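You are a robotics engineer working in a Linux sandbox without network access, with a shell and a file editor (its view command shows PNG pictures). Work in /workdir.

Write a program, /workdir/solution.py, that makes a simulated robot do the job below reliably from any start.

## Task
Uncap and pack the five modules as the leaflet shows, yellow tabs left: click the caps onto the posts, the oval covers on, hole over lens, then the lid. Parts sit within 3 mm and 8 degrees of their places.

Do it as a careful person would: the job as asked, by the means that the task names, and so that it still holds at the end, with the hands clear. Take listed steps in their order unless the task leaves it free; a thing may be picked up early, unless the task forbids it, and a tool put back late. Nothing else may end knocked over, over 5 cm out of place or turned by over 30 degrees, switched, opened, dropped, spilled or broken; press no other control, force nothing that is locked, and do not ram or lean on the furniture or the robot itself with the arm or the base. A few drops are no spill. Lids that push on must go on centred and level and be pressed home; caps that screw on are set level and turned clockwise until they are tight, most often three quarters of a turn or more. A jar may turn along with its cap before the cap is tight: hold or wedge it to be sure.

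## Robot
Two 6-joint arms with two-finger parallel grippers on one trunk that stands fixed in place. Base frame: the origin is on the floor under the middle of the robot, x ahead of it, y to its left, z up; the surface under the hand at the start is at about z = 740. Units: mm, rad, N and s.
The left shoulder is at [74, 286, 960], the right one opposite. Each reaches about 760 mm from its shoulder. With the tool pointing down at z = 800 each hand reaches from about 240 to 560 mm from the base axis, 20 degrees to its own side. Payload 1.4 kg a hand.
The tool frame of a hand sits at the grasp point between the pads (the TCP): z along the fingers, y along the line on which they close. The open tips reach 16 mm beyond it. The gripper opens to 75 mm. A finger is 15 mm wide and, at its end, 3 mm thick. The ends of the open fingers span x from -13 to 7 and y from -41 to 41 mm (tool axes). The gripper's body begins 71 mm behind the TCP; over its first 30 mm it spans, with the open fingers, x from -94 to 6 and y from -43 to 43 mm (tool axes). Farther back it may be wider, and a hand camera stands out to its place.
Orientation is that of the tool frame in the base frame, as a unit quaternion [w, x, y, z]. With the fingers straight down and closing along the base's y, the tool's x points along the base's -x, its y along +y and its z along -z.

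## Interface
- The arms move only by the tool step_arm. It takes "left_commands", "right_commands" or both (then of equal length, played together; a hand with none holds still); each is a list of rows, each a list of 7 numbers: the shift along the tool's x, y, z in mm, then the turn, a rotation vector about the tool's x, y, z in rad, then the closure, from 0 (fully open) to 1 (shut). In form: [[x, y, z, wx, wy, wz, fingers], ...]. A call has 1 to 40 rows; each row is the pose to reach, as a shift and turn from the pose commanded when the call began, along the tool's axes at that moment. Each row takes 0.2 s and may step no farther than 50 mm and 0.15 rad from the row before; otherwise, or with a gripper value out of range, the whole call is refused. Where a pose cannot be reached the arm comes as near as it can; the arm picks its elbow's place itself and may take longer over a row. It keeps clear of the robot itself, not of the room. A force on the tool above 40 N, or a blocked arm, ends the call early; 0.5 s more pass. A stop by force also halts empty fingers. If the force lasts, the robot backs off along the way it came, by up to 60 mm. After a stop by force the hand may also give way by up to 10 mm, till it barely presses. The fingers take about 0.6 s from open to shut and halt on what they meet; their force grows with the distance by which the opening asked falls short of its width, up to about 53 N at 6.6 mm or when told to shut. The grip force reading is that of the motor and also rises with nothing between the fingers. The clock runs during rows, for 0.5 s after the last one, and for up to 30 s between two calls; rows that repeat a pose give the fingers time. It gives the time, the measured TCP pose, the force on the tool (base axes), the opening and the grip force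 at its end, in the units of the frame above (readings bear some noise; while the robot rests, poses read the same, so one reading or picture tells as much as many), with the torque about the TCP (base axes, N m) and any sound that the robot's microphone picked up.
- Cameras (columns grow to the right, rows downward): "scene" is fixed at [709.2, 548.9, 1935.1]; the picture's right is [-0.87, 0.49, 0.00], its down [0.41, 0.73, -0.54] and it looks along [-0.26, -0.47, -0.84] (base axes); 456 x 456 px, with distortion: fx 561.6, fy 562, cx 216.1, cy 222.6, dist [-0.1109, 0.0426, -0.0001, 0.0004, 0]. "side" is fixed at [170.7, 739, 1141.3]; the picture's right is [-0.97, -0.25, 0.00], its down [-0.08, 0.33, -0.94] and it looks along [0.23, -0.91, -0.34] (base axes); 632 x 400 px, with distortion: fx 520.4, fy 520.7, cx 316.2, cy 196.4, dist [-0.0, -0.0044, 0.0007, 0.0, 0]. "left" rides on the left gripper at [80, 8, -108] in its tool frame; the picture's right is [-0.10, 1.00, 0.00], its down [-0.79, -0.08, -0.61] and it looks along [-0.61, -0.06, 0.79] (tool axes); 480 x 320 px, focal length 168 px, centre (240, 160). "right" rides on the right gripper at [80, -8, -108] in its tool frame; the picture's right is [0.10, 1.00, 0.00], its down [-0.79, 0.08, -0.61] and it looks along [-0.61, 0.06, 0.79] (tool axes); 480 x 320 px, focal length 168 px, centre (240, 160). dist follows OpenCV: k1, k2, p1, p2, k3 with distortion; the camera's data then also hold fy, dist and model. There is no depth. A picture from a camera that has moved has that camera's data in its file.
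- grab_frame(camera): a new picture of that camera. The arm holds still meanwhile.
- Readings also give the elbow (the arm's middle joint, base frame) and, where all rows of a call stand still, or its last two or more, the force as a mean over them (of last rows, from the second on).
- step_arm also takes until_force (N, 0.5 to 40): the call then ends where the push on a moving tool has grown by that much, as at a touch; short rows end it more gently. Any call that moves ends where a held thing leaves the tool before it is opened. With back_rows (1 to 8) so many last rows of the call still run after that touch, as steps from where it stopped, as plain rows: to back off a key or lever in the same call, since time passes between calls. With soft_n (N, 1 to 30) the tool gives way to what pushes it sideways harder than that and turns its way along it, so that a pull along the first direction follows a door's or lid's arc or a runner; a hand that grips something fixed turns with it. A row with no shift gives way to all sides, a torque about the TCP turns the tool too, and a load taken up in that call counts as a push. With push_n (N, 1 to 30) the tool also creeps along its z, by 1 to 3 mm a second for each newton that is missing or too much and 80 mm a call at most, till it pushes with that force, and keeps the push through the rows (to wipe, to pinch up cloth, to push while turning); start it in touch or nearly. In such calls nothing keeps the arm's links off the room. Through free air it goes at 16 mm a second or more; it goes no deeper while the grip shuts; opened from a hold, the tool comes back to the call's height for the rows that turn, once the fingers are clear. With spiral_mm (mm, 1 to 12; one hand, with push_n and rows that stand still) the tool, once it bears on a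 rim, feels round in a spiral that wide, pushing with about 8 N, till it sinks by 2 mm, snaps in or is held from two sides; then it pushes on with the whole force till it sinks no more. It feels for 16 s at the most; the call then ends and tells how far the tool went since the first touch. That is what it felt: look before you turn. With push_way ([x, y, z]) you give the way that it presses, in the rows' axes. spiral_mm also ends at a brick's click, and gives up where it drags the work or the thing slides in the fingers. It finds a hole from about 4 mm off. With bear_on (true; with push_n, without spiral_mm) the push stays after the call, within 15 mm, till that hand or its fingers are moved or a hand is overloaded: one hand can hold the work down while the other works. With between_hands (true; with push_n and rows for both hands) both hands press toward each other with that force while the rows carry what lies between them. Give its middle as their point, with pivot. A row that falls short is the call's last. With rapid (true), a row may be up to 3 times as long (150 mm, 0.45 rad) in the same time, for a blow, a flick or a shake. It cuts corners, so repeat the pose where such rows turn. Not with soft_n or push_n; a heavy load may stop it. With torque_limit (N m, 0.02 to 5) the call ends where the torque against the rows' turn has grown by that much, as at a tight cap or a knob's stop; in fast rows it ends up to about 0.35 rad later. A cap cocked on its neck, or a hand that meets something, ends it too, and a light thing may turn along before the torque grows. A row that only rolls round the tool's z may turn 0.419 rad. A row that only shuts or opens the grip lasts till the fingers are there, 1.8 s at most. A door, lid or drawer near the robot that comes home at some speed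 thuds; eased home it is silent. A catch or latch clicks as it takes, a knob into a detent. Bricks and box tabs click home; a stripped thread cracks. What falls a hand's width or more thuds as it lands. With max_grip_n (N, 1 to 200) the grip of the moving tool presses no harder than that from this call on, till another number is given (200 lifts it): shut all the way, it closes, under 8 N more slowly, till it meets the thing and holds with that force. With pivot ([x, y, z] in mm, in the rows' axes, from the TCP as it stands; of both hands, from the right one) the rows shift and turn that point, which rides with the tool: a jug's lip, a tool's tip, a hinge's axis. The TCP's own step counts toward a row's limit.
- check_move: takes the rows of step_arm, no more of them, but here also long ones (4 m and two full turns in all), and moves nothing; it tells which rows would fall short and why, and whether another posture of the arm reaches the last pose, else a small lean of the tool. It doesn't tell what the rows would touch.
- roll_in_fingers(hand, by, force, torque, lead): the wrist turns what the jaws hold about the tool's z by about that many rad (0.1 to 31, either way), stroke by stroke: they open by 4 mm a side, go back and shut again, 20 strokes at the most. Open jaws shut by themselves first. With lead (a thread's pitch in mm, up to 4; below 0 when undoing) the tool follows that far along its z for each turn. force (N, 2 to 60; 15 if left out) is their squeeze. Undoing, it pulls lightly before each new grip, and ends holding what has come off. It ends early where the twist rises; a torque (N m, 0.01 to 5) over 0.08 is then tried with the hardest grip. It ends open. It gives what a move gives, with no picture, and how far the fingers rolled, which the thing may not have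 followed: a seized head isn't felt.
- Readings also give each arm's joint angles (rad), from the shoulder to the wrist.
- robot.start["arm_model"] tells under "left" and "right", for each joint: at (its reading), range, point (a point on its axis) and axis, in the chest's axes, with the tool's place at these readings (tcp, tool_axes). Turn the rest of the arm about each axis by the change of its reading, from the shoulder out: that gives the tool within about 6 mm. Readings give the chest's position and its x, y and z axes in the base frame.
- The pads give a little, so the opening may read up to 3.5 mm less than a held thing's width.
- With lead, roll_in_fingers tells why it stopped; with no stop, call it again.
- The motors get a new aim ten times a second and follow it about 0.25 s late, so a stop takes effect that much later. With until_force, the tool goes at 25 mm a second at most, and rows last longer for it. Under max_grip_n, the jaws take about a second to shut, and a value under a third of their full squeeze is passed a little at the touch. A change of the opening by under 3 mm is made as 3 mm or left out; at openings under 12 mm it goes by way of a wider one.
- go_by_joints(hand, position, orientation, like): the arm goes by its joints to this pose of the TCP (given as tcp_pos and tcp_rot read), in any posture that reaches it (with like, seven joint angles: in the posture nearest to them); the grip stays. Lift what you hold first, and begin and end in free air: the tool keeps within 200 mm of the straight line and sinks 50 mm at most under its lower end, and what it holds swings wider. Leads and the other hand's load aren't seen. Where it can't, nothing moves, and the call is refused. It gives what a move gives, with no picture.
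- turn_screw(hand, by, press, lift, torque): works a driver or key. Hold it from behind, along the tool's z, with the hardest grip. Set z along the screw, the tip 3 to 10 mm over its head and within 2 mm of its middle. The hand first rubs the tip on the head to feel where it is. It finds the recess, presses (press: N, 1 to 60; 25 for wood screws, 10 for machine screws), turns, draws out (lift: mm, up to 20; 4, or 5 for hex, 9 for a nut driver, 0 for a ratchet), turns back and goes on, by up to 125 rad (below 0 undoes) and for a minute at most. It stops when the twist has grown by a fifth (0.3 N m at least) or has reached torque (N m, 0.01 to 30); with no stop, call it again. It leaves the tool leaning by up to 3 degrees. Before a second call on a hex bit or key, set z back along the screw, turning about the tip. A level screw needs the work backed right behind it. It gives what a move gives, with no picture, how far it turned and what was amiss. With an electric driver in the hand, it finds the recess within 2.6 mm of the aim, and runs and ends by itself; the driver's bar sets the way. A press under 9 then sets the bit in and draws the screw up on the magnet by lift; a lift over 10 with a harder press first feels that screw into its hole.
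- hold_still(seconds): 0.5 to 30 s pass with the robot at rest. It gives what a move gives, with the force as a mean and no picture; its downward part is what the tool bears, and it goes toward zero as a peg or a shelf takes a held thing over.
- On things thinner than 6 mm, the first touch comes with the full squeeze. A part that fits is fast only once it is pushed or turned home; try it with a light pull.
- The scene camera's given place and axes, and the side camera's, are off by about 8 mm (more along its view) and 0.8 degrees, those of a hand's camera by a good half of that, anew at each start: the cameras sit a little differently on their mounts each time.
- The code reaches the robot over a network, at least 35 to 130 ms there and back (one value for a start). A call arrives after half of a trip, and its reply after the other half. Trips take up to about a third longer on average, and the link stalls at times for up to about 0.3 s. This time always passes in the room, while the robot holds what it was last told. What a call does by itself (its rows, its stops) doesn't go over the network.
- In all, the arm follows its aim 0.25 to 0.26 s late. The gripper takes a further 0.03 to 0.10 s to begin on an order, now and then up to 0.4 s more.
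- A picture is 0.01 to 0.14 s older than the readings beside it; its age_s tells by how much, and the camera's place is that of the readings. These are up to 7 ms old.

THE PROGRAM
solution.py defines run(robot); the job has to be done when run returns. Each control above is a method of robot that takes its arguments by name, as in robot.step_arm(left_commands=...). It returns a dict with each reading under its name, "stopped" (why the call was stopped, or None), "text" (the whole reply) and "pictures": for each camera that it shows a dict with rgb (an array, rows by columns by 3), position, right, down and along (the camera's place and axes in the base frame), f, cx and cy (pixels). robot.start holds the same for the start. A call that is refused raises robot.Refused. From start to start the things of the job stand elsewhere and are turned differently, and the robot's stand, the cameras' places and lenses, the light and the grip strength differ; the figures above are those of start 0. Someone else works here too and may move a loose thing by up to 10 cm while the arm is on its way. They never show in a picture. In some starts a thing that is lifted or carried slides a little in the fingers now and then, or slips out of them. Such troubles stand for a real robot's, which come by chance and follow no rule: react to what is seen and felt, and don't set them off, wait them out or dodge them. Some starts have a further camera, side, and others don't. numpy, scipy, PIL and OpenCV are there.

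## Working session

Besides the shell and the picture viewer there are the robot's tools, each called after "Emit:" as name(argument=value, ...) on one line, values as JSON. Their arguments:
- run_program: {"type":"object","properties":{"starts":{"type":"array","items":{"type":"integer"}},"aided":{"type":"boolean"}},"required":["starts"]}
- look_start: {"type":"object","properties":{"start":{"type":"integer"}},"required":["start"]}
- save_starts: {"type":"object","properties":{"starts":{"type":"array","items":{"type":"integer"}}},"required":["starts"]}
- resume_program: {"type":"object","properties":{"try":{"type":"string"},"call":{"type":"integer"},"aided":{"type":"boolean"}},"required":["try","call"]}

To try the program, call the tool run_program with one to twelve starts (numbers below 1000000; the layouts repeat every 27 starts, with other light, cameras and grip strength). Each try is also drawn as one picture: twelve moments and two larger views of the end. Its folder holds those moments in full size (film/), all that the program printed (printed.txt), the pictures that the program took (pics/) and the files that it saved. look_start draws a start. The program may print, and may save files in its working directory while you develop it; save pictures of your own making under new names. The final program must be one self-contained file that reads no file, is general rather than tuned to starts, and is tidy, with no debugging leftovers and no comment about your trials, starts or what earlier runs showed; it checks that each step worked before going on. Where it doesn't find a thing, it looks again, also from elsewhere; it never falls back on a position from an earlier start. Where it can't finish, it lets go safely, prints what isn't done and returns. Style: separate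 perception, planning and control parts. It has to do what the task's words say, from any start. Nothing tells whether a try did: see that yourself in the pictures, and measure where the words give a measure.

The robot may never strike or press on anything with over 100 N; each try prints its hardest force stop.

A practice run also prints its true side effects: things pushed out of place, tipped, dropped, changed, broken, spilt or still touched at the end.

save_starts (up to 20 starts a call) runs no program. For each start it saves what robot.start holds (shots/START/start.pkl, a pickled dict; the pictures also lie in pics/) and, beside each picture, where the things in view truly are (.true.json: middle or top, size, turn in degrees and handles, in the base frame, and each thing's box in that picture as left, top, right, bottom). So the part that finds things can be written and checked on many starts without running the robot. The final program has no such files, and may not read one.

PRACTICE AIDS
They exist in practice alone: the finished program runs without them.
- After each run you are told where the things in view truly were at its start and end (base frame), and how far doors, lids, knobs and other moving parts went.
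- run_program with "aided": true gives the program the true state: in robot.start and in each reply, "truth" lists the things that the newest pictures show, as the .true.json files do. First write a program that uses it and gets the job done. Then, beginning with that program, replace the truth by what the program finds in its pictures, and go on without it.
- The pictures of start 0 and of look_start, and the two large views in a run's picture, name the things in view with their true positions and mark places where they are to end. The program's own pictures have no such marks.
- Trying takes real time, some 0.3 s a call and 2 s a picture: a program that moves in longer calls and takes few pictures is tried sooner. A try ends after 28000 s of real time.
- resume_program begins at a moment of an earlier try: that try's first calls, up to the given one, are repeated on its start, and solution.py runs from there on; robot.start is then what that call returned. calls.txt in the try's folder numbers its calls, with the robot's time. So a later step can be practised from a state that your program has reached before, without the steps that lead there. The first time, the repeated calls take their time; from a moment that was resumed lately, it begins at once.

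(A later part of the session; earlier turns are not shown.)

```bash
cd /workdir && wc src/*.py && cat mk.sh e21.py ed.py sh.sh
```

```text
   202   1033   8110 src/a_geometry.py
   322   1960  15936 src/b_shapes.py
   382   2499  20316 src/c_vision.py
   325   2191  18510 src/d_scene.py
   436   3165  25809 src/e_plan.py
   339   2053  17737 src/f_arm.py
   567   3304  29420 src/g_skills.py
   314   1517  15103 src/h_job.py
    63    465   4066 src/z_dev.py
  2950  18187 155007 total
#!/bin/bash
cat src/[a-y]_*.py src/z_dev.py "$@" > solution.py
import traceback, os
def only(job, kind, n=1):
    for _ in range(12):
        if not (job.free_seats(kind) or job.unfastened(kind)) or n == 0: return
        try: job.advance(kind); checkpoint(job)
        except Trouble as t: n -= 1; job.recover(t)
def guarded(f):
    try: f()
    except Exception: dbg(traceback.format_exc()); print('EXC', traceback.format_exc()[-200:])
    finally: save_log()
def run(robot):
    job = Job(robot); start = int(os.getcwd().split('start')[-1].split('_')[0])
    def body():
        job.prepare(); checkpoint(job)
        if 270 <= start < 540: only(job, BLISTER, 3); only(job, LID, 1)
        else: job.work()
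        job.finish(); print('calls', _logged.n, 'cpu %.0f' % time.process_time())
    guarded(body)
def sub(f, *pairs):
    f='/workdir/src/'+f.removesuffix('.py')+'.py' if '/' not in f else f
    s=open(f).read()
    for a,b in zip(pairs[::2],pairs[1::2]):
        assert s.count(a)==1,(f,a,s.count(a))
        s=s.replace(a,b)
    open(f,'w').write(s)
def cut(f, a, b, new):
    """replace from the start of a up to the start of b (b=None: to the end)"""
    f='/workdir/src/'+f.removesuffix('.py')+'.py' if '/' not in f else f
    s=open(f).read(); assert s.count(a)==1,(a,s.count(a)); i=s.index(a); j=len(s) if b is None else s.index(b,i+1)
    open(f,'w').write(s[:i]+new+s[j:])
#!/bin/bash
# sh.sh RUN pattern before after
grep -v 'plate \|cal \|mount\|hovering\|arrived\|settled\|in hand\|survey\|^$' runs/$1/dev.txt | grep -m1 -B$3 -A$4 "$2" | cut -c1-${5:-140}
```

```bash
cd /workdir && cat src/g_skills.py
```

```text
# ======================================================================================
# Control: looking, taking, handing over and pressing home
# ======================================================================================

class Seating:
    """How a kind of thing goes into its seat."""

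    def __init__(self, entry, inside, leeway, squareness, push):
        self.entry = entry                  # how far it goes in
        self.inside = inside                # how much of that it has to have gone before it may be pushed
        self.leeway = np.array(leeway)      # how well it has to be aimed, along its x and y
        self.squareness = squareness        # the weights of errors in tilt and in turn, in mm per rad
        self.push = push                    # the force that takes it home


SEATINGS = {BLISTER: Seating(5.0, 1.6, (0.45, 0.45), (50, 110), 4.0), CAP: Seating(9.3, -2.0, (0.7, 0.7), (20, 0), 27.0),
            MODULE: Seating(11.0, 1.2, (0.7, 0.7), (25, 25), 4.0), COVER: Seating(8.2, 1.2, (0.3, 0.6), (35, 35), 27.0),
            LID: Seating(6.5, 1.6, (0.35, 0.35), (20, 160), 19.0)}
FEELING = 1.6 * np.array([(0, 0), (0, 0), (1, -1), (-1, -1), (0, 1), (1, 1), (-1, 1), (0, -2), (2, 0), (-2, 0)])


class Hands:
    """What the two arms can do with the things of the scene."""

    CALIBRATION_VIEWS = [(0, 15, 290, 18), (35, 25, 240, 15), (-35, 25, 240, 15), (0, 35, 210, 12), (0, 5, 230, 30),
                         (50, 5, 220, 22), (-50, 10, 220, 22), (0, 20, 200, 16)]    # turn, lean, distance, off centre

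    def __init__(self, robot):
        self.link, self.calibration = Link(robot), Calibration()
        self.left, self.right = self.arms = [Arm(self.link, side, self.calibration) for side in ("left", "right")]
        self.scene = Scene()
        self.planner = Planner(self.scene, self.arms)
        self.met = {}       # the postures in which the hands last met

    # ---- getting about

    def travel(self, arm, goal, rest=3):
        reply = arm.follow(self.planner.route(arm, goal), rest)
        self.carry_along()
        if reply["stopped"] or np.linalg.norm((arm.tool - goal)[:3, 3]) > 15:
            raise Trouble(f"the {arm.side} hand did not get through: {reply['stopped']}")

    def move(self, arm, goal, speed=60.0, rest=3):
        reply = arm.move(goal, speed, rest)
        self.carry_along()
        if reply["stopped"]:
            raise Trouble(f"the {arm.side} hand was stopped: {reply['stopped']}")
        return reply

    def view(self, arm, target, distance, turn=0.0, lean=0.0, off=16 * DEG):
        """Take the hand to where its camera sees the target; false if that cannot be done."""
        tool = self.planner.view(arm, target, distance, turn, lean, off)
        with contextlib.suppress(Trouble):
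            if tool is not None:
                self.travel(arm, tool)
                return True
        return False

    def stand_by(self, arm):
        station = arm.station(-0.5, 300, 900)
        if np.linalg.norm((arm.tool - station)[:3, 3]) > 30:
            self.travel(arm, station, 0)

    def rise(self, arm):
        """Draw a hand that is down among the things slowly up, so that it drags none of them along."""
        depth = SAFE_Z - 10 - self.planner.lowest(arm, arm.tool)
        if depth > 3:
            self.move(arm, raised(arm.tool, min(depth, 20)), 20, 0)

    def carry_along(self):
        for arm in self.arms:
            if arm.load:
                arm.load.pose = arm.tool @ arm.load_pose

    # ---- looking

    def look(self, arm, at_other=False):
        """A shot from the hand's camera; the plate, if it is in view, corrects the arm's pose."""
        self.carry_along()
        shot, other = arm.look(), self.planner.other(arm).hulls()
        shape, hulls = self.scene.landmark()
        clear = shot.masked(hulls + other)
        if np.linalg.norm(shot.eye - apply(self.scene.plate, [-40, 0, 0])) < 300 and clear.share_seen(shape, self.scene.plate) > 0.4:
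            fit = fit_shape(clear, shape, self.scene.plate, [4, 4, 4, 0.02, 0.02, 0.02], reaches=(6, 4, 2.5, 1.5))
            before = arm.tool  # DEV
            if fit.share > 0.6 and fit.matched > 50:
                arm.learn_from_plate(shot, fit)
                self.carry_along()
            dbg('    plate', fit.matched, '%.2f' % fit.share, (arm.tool - before)[:3, 3])  # DEV
        return shot if at_other else shot.masked(other)

    def calibrate(self, arm):
        """Learn the arm's errors from views of the plate; gives the shots that showed it."""
        shots = []
        for turn, lean, distance, off in self.CALIBRATION_VIEWS:
            if self.view(arm, apply(self.scene.plate, [-35, 0, 8]), distance, turn * DEG, lean * DEG, off * DEG):
                shot = arm.look().masked(self.planner.other(arm).hulls())
                fit = search_plate(shot, BARE_PLATE, self.scene.plate)
                if fit.share > 0.6 and arm.learn_from_plate(shot, fit) < Calibration.OUTLIER:
                    self.scene.plate = self.calibration.plate()
                    shots.append(shot)
                dbg('  cal', arm.side, fit.matched, '%.2f' % fit.share, len(shots))  # DEV
        return shots

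    def sight(self, arm, thing, reach):
        """Look at a loose thing and bring its pose up to date; false if it does not show."""
        shot = self.look(arm).masked(self.scene.clutter(thing), 1)
        if not thing.refine(shot, reach):
            return False
        thing.find_front(shot)
        show(self, 'sight', thing)  # DEV
        return True

    def recognise(self, arm, thing):
        """The same for a first close look: the thing may lie otherwise, or be something else, than it seemed."""
        shot = self.look(arm).masked(self.scene.clutter(thing), 1)
        thing.doubt()
        if len(thing.kinds) > 1 or thing.kind in (COVER, OVERTURNED_COVER):
            found = self.scene.identify([shot], thing.pose, thing.kinds, 12)
            if found is None:
                return False
            agree = np.sign(found.pose[:3, 0] @ thing.pose[:3, 0])
            front = found.front + agree * thing.front * (found.kind is thing.kind)
            thing.kind, thing.pose, thing.front = found.kind, found.pose, front
        if not thing.refine(shot, 12, span(24 * DEG, 8 * DEG) if thing.kind.period else [0]):
            return False
        thing.find_front(shot)
        show(self, 'recognise', thing)  # DEV
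        return True

    def look_over(self, arm, thing, grip):
        """Recognise the thing from beside its grasp; from other sides too, since a glare may hide its outline."""
        for tool in self.planner.side_views(arm, thing.level @ grip):
            self.travel(arm, tool)
            if self.recognise(arm, thing):
                return
        raise Lost(thing, "is not where it was")

    def inspect(self, arm, thing):
        """Look at a thing in its seat from aslant; true if it shows there as it should."""
        self.stand_by(self.planner.other(arm))
        target, expected = thing.place + 10 * UP, thing.pose
        for turn, lean in ((0, 28), (25, 18), (-25, 18)):
            if self.view(arm, target, 230 if thing.kind.long else 150, self.planner.square_on(arm, target) + turn * DEG, lean * DEG):
                thing.pose, shot = expected, self.look(arm)
                seen = thing.shows_seated(shot.masked(self.scene.clutter(thing), 0) if thing.kind is BLISTER else shot)
                show(self, 'inspect %s %.1f' % (seen, thing.footing), thing)  # DEV
                if seen:
                    return True
        return False

    def check_seat(self, arm, thing):
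        if self.inspect(arm, thing):
            return
        if thing.kind is BLISTER:
            thing.seat, thing.propped = None, True
            raise Trouble("the blister does not lie flat in its nest")
        raise Lost(thing, "is not in its seat")

    def feel_load(self, arm):
        thing = arm.load
        if thing and arm.width < 2 * min(thing.kind.waist[:2]) - 5:
            arm.load = None
            raise Lost(thing, "slipped out of the fingers")

    def check_load(self, arm, fresh=False):
        """See that the load is still in the fingers, and how it sits there; gives the shot."""
        self.feel_load(arm)
        thing, kind, turns, shot = arm.load, arm.load.kind, [0.0], self.look(arm)
        if kind is MODULE and not fresh:    # its outline is lost in the shade of a pocket
            return shot
        if fresh and kind.oval and DEG < abs(kind.askew(inverse(arm.load_pose))) < 60 * DEG:
            turns = np.linspace(0, kind.askew(inverse(arm.load_pose)), 9)
        spread = [0.8, 0.2, 0.8, 0.01, 0.03, 0.03] if fresh else [0.15, 0.15, 0.15, 0.005, 0.02, 0.015]
        spin, sinking = np.kron(np.eye(2), arm.load_pose[:3, :3]), np.r_[thing.pose[2, :3], 0, 0, 0]
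        before = thing.pose  # DEV
        for reach, wider, enough in ((float(len(turns) > 1), 1, 0.4 if kind is COVER and not fresh else 0.6), (7.0, 4, 0.6)):
            thing.doubt((spin.T @ np.diag(np.square(spread)) @ spin + 0.7 * np.outer(sinking, sinking)) * wider ** 2)
            if thing.refine(shot, reach, turns, enough=0.5 if kind is LID else enough):
                if kind is MODULE:
                    thing.find_front(shot, 7 * DEG)
                arm.load_pose = inverse(arm.tool) @ thing.pose
                dbg('    in hand', wider, inverse(arm.tool)[:3, :3] @ (thing.pose - before)[:3, 3], pose_step(inverse(before) @ thing.pose)[3:] / DEG, 'askew %.1f' % (kind.askew(inverse(arm.load_pose)) / DEG))  # DEV
                show(self, 'held', thing)  # DEV
                return shot
        raise Trouble(f"the {kind.name} has shifted in the fingers")

    # ---- taking and letting go

    def close_on(self, arm, thing, squeeze):
        width, opening = thing.kind.width(inverse(thing.pose) @ arm.tool), arm.width
        arm.set_width(0, max_grip_n=squeeze)
        dbg('    closed', arm.width, 'expected %.1f' % width)  # DEV
        if not 2 * min(thing.kind.waist[:2]) - 5 < arm.width < width + 3:
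            arm.set_width(opening)
            raise Trouble(f"the fingers did not close on the {thing.kind.name}")
        arm.load, arm.load_pose = thing, inverse(arm.tool) @ thing.pose
        if thing.kind.long or thing.kind is MODULE and arm.width < 2 * MODULE.waist[0] + 1:
            arm.load_pose = inverse(thing.kind.squared(inverse(arm.load_pose)))
        arm.load_pose[1, 3] = 0.0

    def let_go(self, arm, gap=4.0):
        self.carry_along()
        arm.set_width(arm.width + 1 + 2 * gap)
        arm.load = None

    def approach(self, thing, plan_for):
        """Bring a hand close over the thing, as the plan has it, which is made anew if the thing lies otherwise."""
        for attempt in range(4):
            plan, kind, before = plan_for(thing), thing.kind, thing.pose
            if plan.arm is None:
                raise Lost(thing, "seems to be out of reach")
            arm, grip = plan.arm, plan.grasp.grips
            dbg('  plan', kind.name, arm.side, 'cost %.1f' % plan.cost, 'final', plan.final, 'lean %.0f' % (180 - tilt_of(grip) / DEG), 'askew %.0f' % (kind.askew(grip) / DEG), 'open %.1f' % plan.grasp.openings, None if plan.goal is None else plan.goal[:3, 3])  # DEV
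            self.stand_by(self.planner.other(arm))
            arm.closure = 1 - plan.grasp.openings / Arm.OPEN
            self.look_over(arm, thing, grip)
            if thing.kind is not kind:
                raise Trouble(f"what seemed a {kind.name} is a {thing.kind.name}")
            if self.unmoved(thing, before):
                clear, seen = max(kind.height - apply(grip, TIP_CORNER)[2], 0), False
                for height in (clear + 18, clear + 5):
                    self.move(arm, raised(thing.level @ grip, height))
                    seen |= self.sight(arm, thing, 3)
                if (seen or attempt > 0) and self.unmoved(thing, before, 1.6):
                    return plan
        raise Trouble(f"the {thing.kind.name} does not show clearly")

    @staticmethod
    def unmoved(thing, before, leeway=1.0):
        """Whether a plan for the thing's former pose still holds. The ends of the clear lid show only roughly."""
        change = pose_step(inverse(before) @ thing.pose)
        return np.linalg.norm(change[:2] / [4 if thing.kind is LID else 1, 1]) < 5 * leeway and abs(change[5]) < 10 * DEG * leeway

    def grip(self, thing, plan_for):
        """Shut a hand on a thing where it lies; gives that arm."""
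        plan = self.approach(thing, plan_for)
        arm, goal, gap = plan.arm, thing.level @ plan.grasp.grips, plan.grasp.gaps
        arm.settle(raised(goal, (arm.tool - goal)[2, 3]), 0.3 * gap + 0.6, 4, (1, 1, 0.2, 10, 10, 10))
        dbg('    hovering', (arm.tool - goal)[:3, 3])  # DEV
        self.move(arm, goal, 30)
        dbg('    arrived', (arm.tool - goal)[:3, 3])  # DEV
        arm.settle(goal, 2.0 if thing.kind is LID else min(0.3 * gap + 0.2, 1.0))
        dbg('    settled', (arm.tool - goal)[:3, 3])  # DEV
        self.close_on(arm, thing, thing.kind.squeeze)
        return arm

    def lift(self, arm):
        self.move(arm, raised(arm.tool, 22), 50)
        self.check_load(arm, fresh=True)
        overhang = ROBOT_FRONT + 15 - arm.load.hull[:, 0].min()
        if overhang > 0:
            self.move(arm, shifted(arm.tool, [overhang, 0, 0]), 40, 0)
        return arm

    def take(self, thing, plan_for):
        """Pick a thing up; gives the arm that has it."""
        return self.lift(self.grip(thing, plan_for))

    # ---- setting down

    def push(self, arm, force, point, shares=(0.3, 0.55, 0.8, 1.0)):
        """Push harder and harder; true if something clicked."""
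        base, lead, last, clicks = arm.aim_q, arm.force_lead(force, point), 0.0, self.link.clicks
        for share in shares:
            aims = base + np.outer([(last + share) / 2, share, share, share], lead)
            reply = arm.send(arm.spaced(np.clip(aims, arm.q - arm.BLOCKED, arm.q + arm.BLOCKED)))
            last = share
            dbg('    push %.0f' % (share * np.linalg.norm(force)), arm.force, arm.tool[:3, 3], arm.width)  # DEV
            if self.link.clicks > clicks or reply["stopped"]:
                break
        return self.link.clicks > clicks

    def relax(self, arm):
        arm.send(arm.spaced([arm.q] * 2))
        self.carry_along()

    def holding(self, arm, goal, height=0.0):
        """The tool's pose with the load this high over its goal."""
        return raised(goal @ inverse(arm.load_pose), height)

    def lower_onto(self, arm, goal):
        """Stand the load on a spot; false if something turns out to lie there."""
        thing = arm.load
        if not thing.kind.long:
            self.travel(arm, self.planner.side_views(arm, self.holding(arm, goal), behind=True)[0])
            if self.scene.note_strangers(self.look(arm).masked([thing.hull], 4), goal[:3, 3]):
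                return False
        self.travel(arm, self.holding(arm, goal, 28))
        self.feel_load(arm)
        self.look(arm)
        self.move(arm, self.holding(arm, goal, -3), 25)
        self.relax(arm)
        dbg('    stands', (thing.pose - goal)[:3, 3])  # DEV
        if thing.place[2] < goal[2, 3] + 7:
            return True
        self.scene.strangers.append(Block(goal, thing.kind.size[0] + 12, thing.kind.size[1] + 12, 20))
        self.move(arm, raised(arm.tool, 20), 30, 0)
        return False

    def set_down(self, arm, goal):
        """Leave the load on this spot, or on another if that is taken."""
        thing = arm.load
        self.stand_by(self.planner.other(arm))
        goals = (self.planner.parking(arm) if attempt else goal for attempt in range(4))
        goal = next((goal for goal in goals if self.lower_onto(arm, goal)), None)
        if goal is None:
            raise Trouble(f"there is no free spot for the {thing.kind.name}")
        self.let_go(arm)
        thing.pose, thing.propped = flat_pose(*thing.place[:2], goal[2, 3], yaw_of(thing.pose)), False
        self.move(arm, raised(arm.tool, 40))
        self.recognise(arm, thing)

    def lay_down(self, arm):
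        """Get rid of the load, whichever way up it is held, close over a free spot."""
        self.stand_by(self.planner.other(arm))
        tool, spots = arm.station(0.0, 330, 900), self.planner.free_spots(arm.load)[0][:, :3, 3]
        spot = spots[np.linalg.norm(spots - tool[:3, 3], axis=1).argmin()]
        tool = pose(spot, tool[:3, :3])
        tool = raised(tool, spot[2] - self.planner.lowest(arm, tool) - 6)
        self.travel(arm, tool)
        self.let_go(arm)
        self.move(arm, raised(arm.tool, 40))

    def find_foot(self, arm, spot):
        """Stand the load on a known floor for a moment: one camera cannot tell how deep in the fingers it sits."""
        thing = arm.load
        self.travel(arm, self.holding(arm, spot, 12))
        self.check_load(arm)
        self.move(arm, self.holding(arm, spot, -6), 15)
        ray = thing.place - self.look(arm).eye
        error = ray * (spot[2, 3] - thing.place[2]) / ray[2]
        dbg('    foot', error, 'tips %.1f' % (hand_points(arm.tool, arm.width)[:, 2].min() - spot[2, 3]), arm.force)  # DEV
        if np.linalg.norm(error) < 6:
            arm.load_pose = inverse(arm.tool) @ shifted(thing.pose, error)
        self.move(arm, raised(arm.tool, 26), 40, 0)

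    def take_aim(self, arm, goal, aside, below):
        """Hold the load square, where a dip will take it into the mouth of its seat; gives that mouth.

        A module below it is loose in its pocket, so its place is taken from every new picture.
        """
        kind, seating, mouth = arm.load.kind, SEATINGS[arm.load.kind], goal
        tilt, gap = hook(kind, inverse(arm.load_pose)), 6.0 if kind is COVER else 4.5
        for attempt in range(7):
            shot = self.check_load(arm)
            if below:
                tracked = track_tab(shot, below.pose)
                below.pose = below.pose if tracked is None else tracked
                goal = raised(below.pose, COVER_ON_MODULE)
            mouth, point = raised(goal, seating.entry) @ pose([*(aside * seating.leeway), 0]), arm.load_pose[:3, 3]
            start = self.holding(arm, shifted(mouth, -gap * arm.downward(point)) @ tilt)
            if np.linalg.norm((start - arm.tool)[:3, 3]) > 4.5:
                self.move(arm, raised(start, 1), 30)
                continue
            square = arm.settle(start, 1.0, 4, (0.12, 0.12, 0.12, *np.repeat(seating.squareness, (2, 1))))
            if arm.aim_dip(point, mouth, gap, seating.leeway) and (square or attempt > 3):
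                break
        return mouth

    def work_in(self, arm, goal, below=None):
        """Dip the load gently into its seat, or a little beside that if it does not go in, and push it down."""
        thing, seating, clicks = arm.load, SEATINGS[arm.load.kind], self.link.clicks
        for attempt, aside in enumerate(FEELING):
            if attempt == 0 or below and attempt % 3 == 0:
                if below:
                    self.check_seat(arm, below)
                over = raised(below.pose, COVER_ON_MODULE) if below else goal
                self.travel(arm, self.holding(arm, over @ hook(thing.kind, inverse(arm.load_pose)), seating.entry + 18))
            n = _logged.n  # DEV
            mouth = self.take_aim(arm, goal, aside, below)
            checkpoint(self, arm=arm.side, goal=goal) if not aside.any() else 0  # DEV
            arm.dip(arm.load_pose[:3, 3], mouth[2, 3] - (5.5 if thing.kind is COVER else 4.0))
            if self.link.clicks > clicks:
                return
            self.check_load(arm)
            dbg('    DIP', thing.kind.name, aside, 'calls', _logged.n - n, (pose_step(inverse(mouth) @ thing.pose) / [1, 1, 1, DEG, DEG, DEG]).round(1), '%.1f' % (thing.footing - mouth[2, 3]), pair(thing.place) if below else '')  # DEV
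            if thing.footing < mouth[2, 3] - seating.inside and self.push_in(arm, goal):
                return
            self.move(arm, raised(arm.tool, max(mouth[2, 3] - thing.place[2], 0) + 6), 20)
        raise Trouble(f"the {thing.kind.name} finds no way into its seat")

    def push_in(self, arm, goal):
        """Take the load the rest of the way; true if it clicks or is seen to be down."""
        thing, force, clicks = arm.load, SEATINGS[arm.load.kind].push, self.link.clicks
        self.move(arm, self.holding(arm, goal, -1), 12)
        if self.link.clicks == clicks:
            self.push(arm, -force * UP, thing.place, (0.3, 0.5, 0.7, 0.85, 1.0) if force > 5 else (1.0,))
        self.relax(arm)
        try:
            self.check_load(arm)
        except Trouble:
            if self.link.clicks == clicks:
                raise
        dbg('    DOWN', thing.kind.name, (pose_step(inverse(goal) @ thing.pose) / [1, 1, 1, DEG, DEG, DEG]).round(1), '%.1f' % (thing.footing - goal[2, 3]), self.link.clicks - clicks)  # DEV
        return self.link.clicks > clicks or thing.footing < goal[2, 3] + 0.55 * SEATINGS[thing.kind].entry

    def centre(self, arm, goal):
        """Slide a covered module to the middle of its pocket."""
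        with contextlib.suppress(Trouble):
            for _ in range(3):
                if np.linalg.norm((arm.load.place - goal[:3, 3])[:2]) < 1.3 and abs(yaw_of(inverse(goal) @ arm.load.pose)) < 3 * DEG:
                    return
                arm.settle(self.holding(arm, goal, 1.0), 0.9, 5)
                self.check_load(arm)
                dbg('    centred', (pose_step(inverse(goal) @ arm.load.pose) / [1, 1, 1, DEG, DEG, DEG]).round(1))  # DEV

    def measure_lid(self, arm):
        """See exactly how the clear lid sits in the fingers: it shows best before a red tray."""
        for tool in self.planner.over_tray(arm):
            self.travel(arm, tool)
            self.feel_load(arm)
            frame = gauge_lid(self.look(arm), arm.load.pose)
            if frame is not None:
                dbg('    gauged', pose_step(inverse(arm.load.pose) @ frame) / [1, 1, 1, DEG, DEG, DEG])  # DEV
                arm.load_pose = inverse(arm.tool) @ frame
                return

    def hover(self, arm, goal, height):
        """Hold the lid exactly over its seat, where there is but a millimetre of play."""
        self.travel(arm, self.holding(arm, goal, height + 20))
        self.look(arm)
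        self.move(arm, self.holding(arm, goal, height + 1), 20)
        for _ in range(5):
            self.look(arm)
            if arm.settle(self.holding(arm, goal, height), 0.45, 8, (1, 1, 0.3, 20, 20, 70)):
                break
        self.feel_load(arm)
        self.carry_along()
        dbg('    hovers', pose_step(inverse(goal) @ arm.load.pose) / [1, 1, 1, DEG, DEG, DEG])  # DEV
        checkpoint(self, arm=arm.side, goal=goal)  # DEV

    def press_home(self, thing, wipe=0):
        """Press on the top of a thing with the shut finger tips; true if it clicked.

        With wipe (1 or -1) the tips first draw it lightly to and fro along its length, for it to drop into place.
        """
        plan, top = self.planner.press(thing), thing.level
        if plan.arm is None:
            raise Trouble(f"no hand can press the {thing.kind.name} home")
        arm, clicks, point = plan.arm, self.link.clicks, apply(top, thing.kind.height * UP)
        self.stand_by(self.planner.other(arm))
        arm.closure = 1.0
        self.travel(arm, raised(top @ plan.grasp.grips, 14))
        self.look(arm)
        self.move(arm, top @ plan.grasp.grips, 20)
        light = 6.0 * abs(wipe)
        for change in [-light * UP] + [wipe * sideways * top[:3, 0] for sideways in (6.0, -14.0, 8.0)] if wipe else ():
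            self.push(arm, change, point, (0.5, 1.0))
        if self.link.clicks == clicks:
            self.push(arm, (light - SEATINGS[thing.kind].push) * UP, point)
        self.relax(arm)
        self.move(arm, raised(arm.tool, 25), 60, 0)
        return self.link.clicks > clicks

    # ---- from hand to hand

    def join(self, holder, kind, shape, squeeze):
        """Let the other hand take hold of the holder's load from the far side, where it shows this shape."""
        thing, taker = holder.load, self.planner.other(holder)
        place, grasp = self.planner.meeting(holder, Grasps.facing(kind, inverse(holder.load_pose)))
        side = -np.sign(grasp.grips[2, 2])
        dbg('  meeting', place[:3, 3], place[:3, 2])  # DEV
        self.travel(holder, place @ inverse(holder.load_pose))
        self.check_load(holder)
        seen = Thing(kind, thing.pose)
        seen.doubt([4, 4, 3, 0.01, 0.01, 0.2])

        def waiting(behind):
            return seen.pose @ pose(behind * side * UP) @ grasp.grips

        def see(reach, turns=(0.0,)):
            before = seen.pose
            if not seen.refine(self.look(taker, True), reach, turns, shape):
                raise Trouble(f"the {taker.side} hand does not see the {thing.kind.name} in the other")
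            grasp.grips = flat_pose(0, 0, 0, -yaw_of(inverse(before) @ seen.pose)) @ grasp.grips
            dbg('    taker sees', pose_step(inverse(thing.pose) @ seen.pose) / [1, 1, 1, DEG, DEG, DEG], np.sqrt(np.diag(seen.covariance))[:3])  # DEV

        taker.closure = 1 - grasp.openings / Arm.OPEN
        self.travel(taker, waiting(45))
        with self.backing_off(taker):
            see(12, np.arange(0, np.pi, 10 * DEG) if shape is CONTACTS else [0.0])
            face = 0.0 if side < 0 else kind.height
            overlap = (side * (face - apply(grasp.grips, [TIP_CORNER, TIP_CORNER * [-1, 1, 1]])[:, 2])).max()
            self.move(taker, waiting(overlap + 10))
            see(3)

            in_holder = inverse(holder.tool) @ seen.pose
            taker.set_width(12)
            self.move(taker, waiting(overlap - 7), 20)
            gap = side * (inverse(holder.tool @ in_holder) @ taker.tool - grasp.grips)[2, 3] - overlap
            dbg('    touch: gap %.1f' % gap, 'holder moved', (holder.tool @ in_holder - seen.pose)[:3, 3], taker.force, holder.force)  # DEV
            in_holder = in_holder @ pose(side * gap * UP)
            seen.pose = holder.tool @ in_holder
            self.move(taker, waiting(overlap + 8), 40, 0)
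            taker.set_width(grasp.openings)

            seen.pose = holder.tool @ in_holder
            seen.doubt([2, 2, 0.3, 0.005, 0.005, 0.03])
            see(3)
            self.move(taker, waiting(0), 25)
            taker.settle(waiting(0), 1.0)
            self.feel_load(holder)
            self.close_on(taker, seen, squeeze)
        return seen

    @contextlib.contextmanager
    def backing_off(self, arm):
        """If anything goes wrong near the other hand, this one draws back the way it came."""
        try:
            yield
        except Trouble:
            self.draw_back(arm, -arm.tool[:3, 2])
            raise

    def draw_back(self, arm, way, distance=45.0):
        self.move(arm, shifted(arm.tool, distance * way), 50, 0)

    def pull_apart(self, holder, taker):
        """Draw the holder's part off the taker's, along the axis of the latter."""
        axis, before = taker.load.pose[:3, 2], holder.tool - taker.tool
        popped = self.push(holder, 28 * axis, holder.load.place, (0.2, 0.4, 0.6, 0.8, 1.0))
        if not popped and ((holder.tool - taker.tool - before)[:3, 3] @ axis < 12 or taker.width < 18):
            self.relax(holder)
            self.let_go(taker, 8)
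            self.draw_back(taker, -axis)
            raise Trouble("the cap does not come off")
        self.draw_back(holder, axis)

    def hand_back(self, giver):
        """Pass a module that is held from below to the other hand, in the postures in which they met."""
        module, taker = giver.load, self.planner.other(giver)
        give, take = (arm.tool_at(*self.met[arm.side]) for arm in (giver, taker))
        place = give @ giver.load_pose
        axis = place[:3, 2]
        take = place @ self.planner.square_grip(taker, MODULE, place, inverse(place) @ take)
        taker.closure = 1 - 48 / Arm.OPEN
        self.stand_by(taker)
        self.travel(giver, shifted(give, -20 * axis), 0)
        self.move(giver, give)
        giver.settle(give)
        self.feel_load(giver)
        self.travel(taker, shifted(take, 60 * axis))
        with self.backing_off(taker):
            self.move(taker, shifted(take, 20 * axis), 50)
            taker.settle(shifted(take, 20 * axis), 1.5, 4)
            before = module.pose
            module.find_front(self.look(taker, True))
            giver.load_pose = giver.load_pose @ inverse(before) @ module.pose
            self.close_on_head(taker, module, take, axis)
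        self.let_go(giver, 8)
        self.draw_back(giver, -axis)
        self.stand_by(giver)
        return taker

    def close_on_head(self, arm, module, grip, axis):
        """Take a module by its head; where the fingers meet its wider base, they try again farther out."""
        for out in (1.0, 3.0, 5.0, 7.0, -2.0):
            self.move(arm, shifted(grip, out * axis), 25)
            arm.settle(shifted(grip, out * axis), 1.0, 5)
            self.carry_along()
            module.pose = shifted(module.pose, (out - 1) * axis)
            with contextlib.suppress(Trouble):
                return self.close_on(arm, module, MODULE.squeeze)
        raise Trouble("the fingers do not close on the module's head")
```

```bash
cd /workdir && cat src/h_job.py
```

```text
# ======================================================================================
# The job
# ======================================================================================

class Job(Hands):
    """The steps of the leaflet, one after the other, each tried again if it goes wrong."""

    STEPS = {BLISTER: "the blister in its nest", CAP: "caps on the posts", MODULE: "modules in the pockets",
             COVER: "covers on the modules", LID: "the lid on the blister"}
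    SOURCES = {CAP: (CAP, CAPPED), COVER: (COVER, OVERTURNED_COVER)}
    SWEEP = {"left": [(300, 180), (300, 400), (470, 400), (470, 180)],
             "right": [(250, -50), (230, -250), (230, -420), (400, -450), (400, -250), (580, -400), (580, -150)]}
    OUTSKIRTS = {"left": [(620, 350), (430, 30)], "right": [(680, -200), (680, -450), (520, -560)]}
    PATIENCE = 10       # the mishaps that are put up with in one step of the leaflet

    def __init__(self, robot):
        super().__init__(robot)
        self.uncapped, self.sweeps = 0, 0
        self.survey_due, self.leads = True, []      # whether something has to be looked for, and where things were lost

    # ---- getting to know the bench

    def prepare(self):
        """Find the plate, and learn the errors of cameras and arms."""
        pictures, shots = dict(self.link.reading["pictures"]), []
        for attempt in range(4):
            for arm in self.arms:
                mount, share = find_mount(pictures[arm.side], arm.read_pose)
                arm.mount = mount if share > 0.6 or arm.mount is None else arm.mount
                dbg('  mount %.2f' % share)  # DEV
            self.scene.plate = guess_plate([Shot(picture) for picture in pictures.values()])
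            if self.scene.plate is not None:
                self.calibration.start_over(self.scene.plate)
                shots = []
                for arm in (self.right, self.left):
                    self.stand_by(self.planner.other(arm))
                    shots.append(self.calibrate(arm))
                if min(map(len, shots)) >= 3:
                    self.calibration.fix_plate()
                    self.scene.find_leaflet(sum(shots, [])[::3])
                    return
            for arm in self.arms:
                self.travel(arm, arm.station(0.25 * attempt - 0.2, 270, 930))
            pictures = {camera: self.link.picture(camera) for camera in pictures}
        self.scene.plate = None
        raise Trouble("the plate with the posts is not to be found")

    def missing(self):
        """How many things of each kind have not been found."""
        count = self.scene.count
        wanted = {BLISTER: 1 - count(BLISTER), LID: 1 - count(LID), CAPPED: 5 - self.uncapped - count(CAPPED),
                  CAP: self.uncapped - count(CAP), MODULE: self.uncapped - count(MODULE), COVER: 5 - count(COVER, OVERTURNED_COVER)}
        return {kind: number for kind, number in wanted.items() if number > 0}

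    def sweep(self):
        """Shots of the whole bench, each time from other places."""
        aside, shots = 50 * bool(self.sweeps) * np.array([np.cos(2.4 * self.sweeps), np.sin(2.4 * self.sweeps)]), []
        for arm in self.arms:
            self.stand_by(self.planner.other(arm))
            arm.closure = 0.0
            for target in self.SWEEP[arm.side] + (self.OUTSKIRTS[arm.side] if self.sweeps else []):
                if self.view(arm, np.array([*(target + aside), TABLE_Z]), 270 - 30 * (self.sweeps % 2)):
                    shots.append(self.look(arm))
        self.sweeps += 1
        return shots

    def look_around(self, place):
        """Shots of one place from several sides."""
        arm, shots = min(self.arms, key=lambda arm: np.linalg.norm((place - arm.chain.base)[:2])), []
        self.stand_by(self.planner.other(arm))
        arm.closure = 0.0
        target = np.array([max(place[0], 240), place[1], TABLE_Z])
        for turn, lean in ((0, 20), (45, 10), (-45, 10), (0, -5)):
            if any(self.view(arm, target, distance, turn * DEG, lean * DEG, off * DEG) for distance, off in ((220, 25), (270, 10))):
                shots.append(self.look(arm))
        return shots

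    def seek(self, place):
        self.survey_due, self.leads = True, self.leads + [place]

    def survey(self):
        """Look for what is missing: first where it was lost, then over the whole bench."""
        scene, self.survey_due, self.scene.strangers = self.scene, False, []
        for lead in self.leads[-2:] + [None] * 2:
            shots = self.sweep() if lead is None else self.look_around(lead)
            if not shots:
                continue
            if lead is None and len(scene.trays) < len(TRAY_SIZES):
                scene.find_trays(shots)
            scene.confirm(shots)
            for kind in (BLISTER, LID):
                if kind in self.missing():
                    scene.find_long(shots, kind, lead)
            if MODULE in self.missing():
                scene.find_in_pockets(shots)
            scene.find_small(shots, {kind: number for kind, number in self.missing().items() if not kind.long})
            for thing in scene.things: show(self, 'survey', thing) if thing.seat is None else 0  # DEV
            if not self.missing():
                self.leads = []
                return

    # ---- seats

    def free_seats(self, kind):
        seats = [seat for seat in range(1 if kind.long else 5) if not self.scene.seated(kind, seat)]
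        return [seat for seat in seats if kind is not COVER or self.scene.seated(MODULE, seat)]

    def unfastened(self, kind):
        return [thing for thing in self.scene.things if thing.kind is kind and thing.seat is not None and not thing.home]

    def best_seat(self, thing):
        """The free seat that is easiest to fill with this thing."""
        takings, seats = self.planner.takings(thing), self.free_seats(thing.kind)
        costs = [min(self.planner.direct(thing, self.scene.seat_pose(thing.kind, seat), takings).cost, 9) for seat in seats]
        return seats[int(np.argmin(costs))]

    def bring(self, thing):
        """Take the thing and carry it to a seat, or to a free spot from where that is easier."""
        seat = self.best_seat(thing)
        self.deliver(self.take(thing, lambda thing: self.planner.carry(thing, self.scene.seat_pose(thing.kind, seat))), seat)

    def deliver(self, arm, seat):
        thing = arm.load
        plan = self.planner.carry(thing, self.scene.seat_pose(thing.kind, seat))
        dbg('  deliver', thing.kind.name, seat, 'cost %.1f' % plan.cost, plan.final)  # DEV
        if plan.final and thing.kind is LID:
            self.close_pack(arm, plan.goal)
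        elif plan.final:
            self.seat(arm, seat, plan.goal)
        else:
            self.set_down(arm, self.planner.parking(arm) if plan.goal is None else plan.goal)

    def seat(self, arm, seat, goal):
        """Put the load into its seat, press it home and see that it is there."""
        thing, kind, clicks = arm.load, arm.load.kind, self.link.clicks
        spot = self.planner.touch_spot(arm, goal) if kind is COVER else None
        if spot is not None:
            self.find_foot(arm, spot)
        self.work_in(arm, goal, self.scene.seated(MODULE, seat) if kind is COVER else None)
        if kind is COVER and self.link.clicks > clicks:
            self.centre(arm, goal)
        self.let_go(arm)
        thing.pose, thing.seat, thing.home = self.scene.seat_pose(kind, seat), seat, self.link.clicks > clicks
        self.move(arm, raised(arm.tool, 25), 60, 0)
        thing.home = self.link.clicks > clicks
        checkpoint(self, arm=arm.side)  # DEV
        if kind in (BLISTER, MODULE):
            self.check_seat(arm, thing)
            thing.home = True

    def close_pack(self, arm, goal):
        """Let the lid slip over the blister by its own weight."""
        lid, seating = arm.load, SEATINGS[LID]
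        self.measure_lid(arm)
        self.hover(arm, goal, seating.entry + 2.0)
        self.let_go(arm)
        lid.pose, lid.seat = goal, 0
        self.move(arm, raised(arm.tool, 30), 60, 0)
        self.inspect(arm, lid); lid.pose = goal  # DEV

    def fasten(self, thing):
        """Press a thing that lies in its seat until it clicks; if it will not, it has to be put in anew."""
        thing.presses += 1
        thing.home = self.press_home(thing, (-1, 0, 1)[thing.presses % 3] * (thing.kind is LID))
        if not thing.home and thing.presses % 3 == 0:
            if thing.kind is not COVER:
                thing.seat, thing.propped = None, thing.kind.long
                raise Trouble(f"the {thing.kind.name} does not click home")
            self.check_seat(self.planner.press(thing).arm, thing)
            thing.home = True

    # ---- the steps

    def uncap(self, capped):
        """Pull the cap off between the hands, click it onto a post, and put the bare module by."""
        clicks = self.link.clicks
        holder = self.grip(capped, self.planner.lift)
        taker = self.planner.other(holder)
        if self.link.clicks > clicks:       # the squeeze alone has popped the cap off
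            self.seek(capped.place)
            cap = self.note_uncapped(holder)
            self.deliver(self.lift(holder), self.best_seat(cap))
            return
        module = self.join(self.lift(holder), MODULE, CONTACTS, 40)
        self.met = {arm.side: (arm.q, arm.slack) for arm in self.arms}
        self.pull_apart(holder, taker)
        self.scene.things.append(module)
        cap = self.note_uncapped(holder)
        self.stand_by(taker)
        self.check_load(holder, fresh=True)
        self.deliver(holder, self.best_seat(cap))
        self.put_by(self.hand_back(taker))

    def note_uncapped(self, holder):
        """From now on this hand holds a cap alone; gives that cap."""
        self.scene.forget(holder.load)
        holder.load, holder.load_pose = Thing(CAP, holder.load.pose), holder.load_pose @ pose(CAP_ON_MODULE * UP)
        self.scene.things.append(holder.load)
        self.uncapped += 1
        return holder.load

    def put_by(self, arm):
        """Set a bare module down where it is handy for the pocket that will be its own."""
        seat = self.free_seats(MODULE)[len(self.scene.loose(MODULE)) - 1]
        plan = self.planner.relay(arm.load, self.scene.seat_pose(MODULE, seat), self.planner.takings(arm.load))
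        self.set_down(arm, self.planner.parking(arm) if plan.goal is None else plan.goal)

    def turn_over(self, overturned):
        """Pass a cover that lies upside down to the other hand, which sets it down the right way up."""
        giver = self.take(overturned, self.planner.lift)
        overturned.kind, giver.load_pose = COVER, giver.load_pose @ COVER_FLIP
        try:
            cover = self.join(giver, COVER, COVER_RING, 30)
        finally:
            overturned.kind, giver.load_pose = OVERTURNED_COVER, giver.load_pose @ COVER_FLIP
        self.scene.forget(overturned)
        self.scene.things.append(cover)
        self.let_go(giver, 8)
        self.draw_back(giver, -cover.pose[:3, 2])
        self.stand_by(giver)
        taker = self.planner.other(giver)
        self.set_down(taker, self.planner.parking(taker))

    def advance(self, kind):
        """Do one piece of work toward filling the seats of this kind."""
        things = self.scene.loose(*self.SOURCES.get(kind, (kind,)))
        if self.survey_due:
            return self.survey()
        if self.unfastened(kind):
            return self.fasten(self.unfastened(kind)[0])
        if not things:
            self.survey_due = True
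            raise Trouble(f"no {kind.name} is in sight")
        thing = min(things, key=lambda thing: (thing.failures, thing.kind is not kind, self.planner.lift(thing).cost))
        inside = [other for other in self.scene.loose(*SMALL_KINDS) if kind is BLISTER and other.lies_in(thing)]
        try:
            if inside:
                arm = self.take(inside[0], self.planner.lift)
                self.set_down(arm, self.planner.parking(arm))
            else:
                {CAPPED: self.uncap, OVERTURNED_COVER: self.turn_over}.get(thing.kind, self.bring)(thing)
        except MISHAPS:
            thing.failures += 1
            raise

    def recover(self, trouble):
        """Get both hands free again, with what they hold set down."""
        for _ in range(5):
            dbg('TROUBLE', trouble); checkpoint(self)  # DEV
            if isinstance(trouble, Lost):
                self.scene.forget(trouble.thing)
                self.seek(trouble.thing.place)
            try:
                for arm in self.arms:
                    self.rise(arm)
                    self.feel_load(arm)
                for arm in sorted(self.arms, key=lambda arm: arm.from_below):
                    if arm.from_below:
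                        self.put_by(self.hand_back(arm))
                    elif arm.load:
                        self.set_down(arm, self.planner.parking(arm))
                return
            except MISHAPS as another:
                dbg('' if isinstance(another, Trouble) else 'CRASH ' + __import__('traceback').format_exc())  # DEV
                trouble = another
        raise trouble

    def undone(self):
        counts = {kind: sum(thing.kind is kind and thing.home for thing in self.scene.things) for kind in self.STEPS}
        return [text if kind.long else f"{5 - counts[kind]} {text}" for kind, text in self.STEPS.items()
                if counts[kind] < (1 if kind.long else 5)]

    def next_step(self, mishaps):
        """The first step of the leaflet that is still open and can be worked on, or None."""
        steps = [BLISTER] if self.free_seats(BLISTER) else [kind for kind in self.STEPS if self.free_seats(kind) or self.unfastened(kind)]
        return next((kind for kind in steps if mishaps[kind] <= self.PATIENCE and (kind is not LID or len(steps) == 1)), None)

    def work(self):
        mishaps = collections.Counter()
        for _ in range(160):
            kind = self.next_step(mishaps)
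            if kind is None:
                return
            try:
                self.advance(kind)
                checkpoint(self)  # DEV
            except MISHAPS as trouble:
                dbg('' if isinstance(trouble, Trouble) else 'CRASH ' + __import__('traceback').format_exc())  # DEV
                mishaps[kind] += 1
                self.recover(trouble)

    def finish(self):
        """Leave nothing in the fingers, take the hands clear, and tell what is not done."""
        for arm in self.arms:
            with contextlib.suppress(*MISHAPS):
                if arm.load:
                    self.lay_down(arm)
        for arm in self.arms:
            with contextlib.suppress(*MISHAPS):
                self.stand_by(arm)
        print("Not done: " + ", ".join(self.undone()) if self.undone() else "All five modules are packed.")


def run(robot):
    job = Job(robot)
    try:
        job.prepare()
        job.work()
    except MISHAPS as trouble:
        print(f"Giving up: {trouble}.")
    finally:
        job.finish()
```

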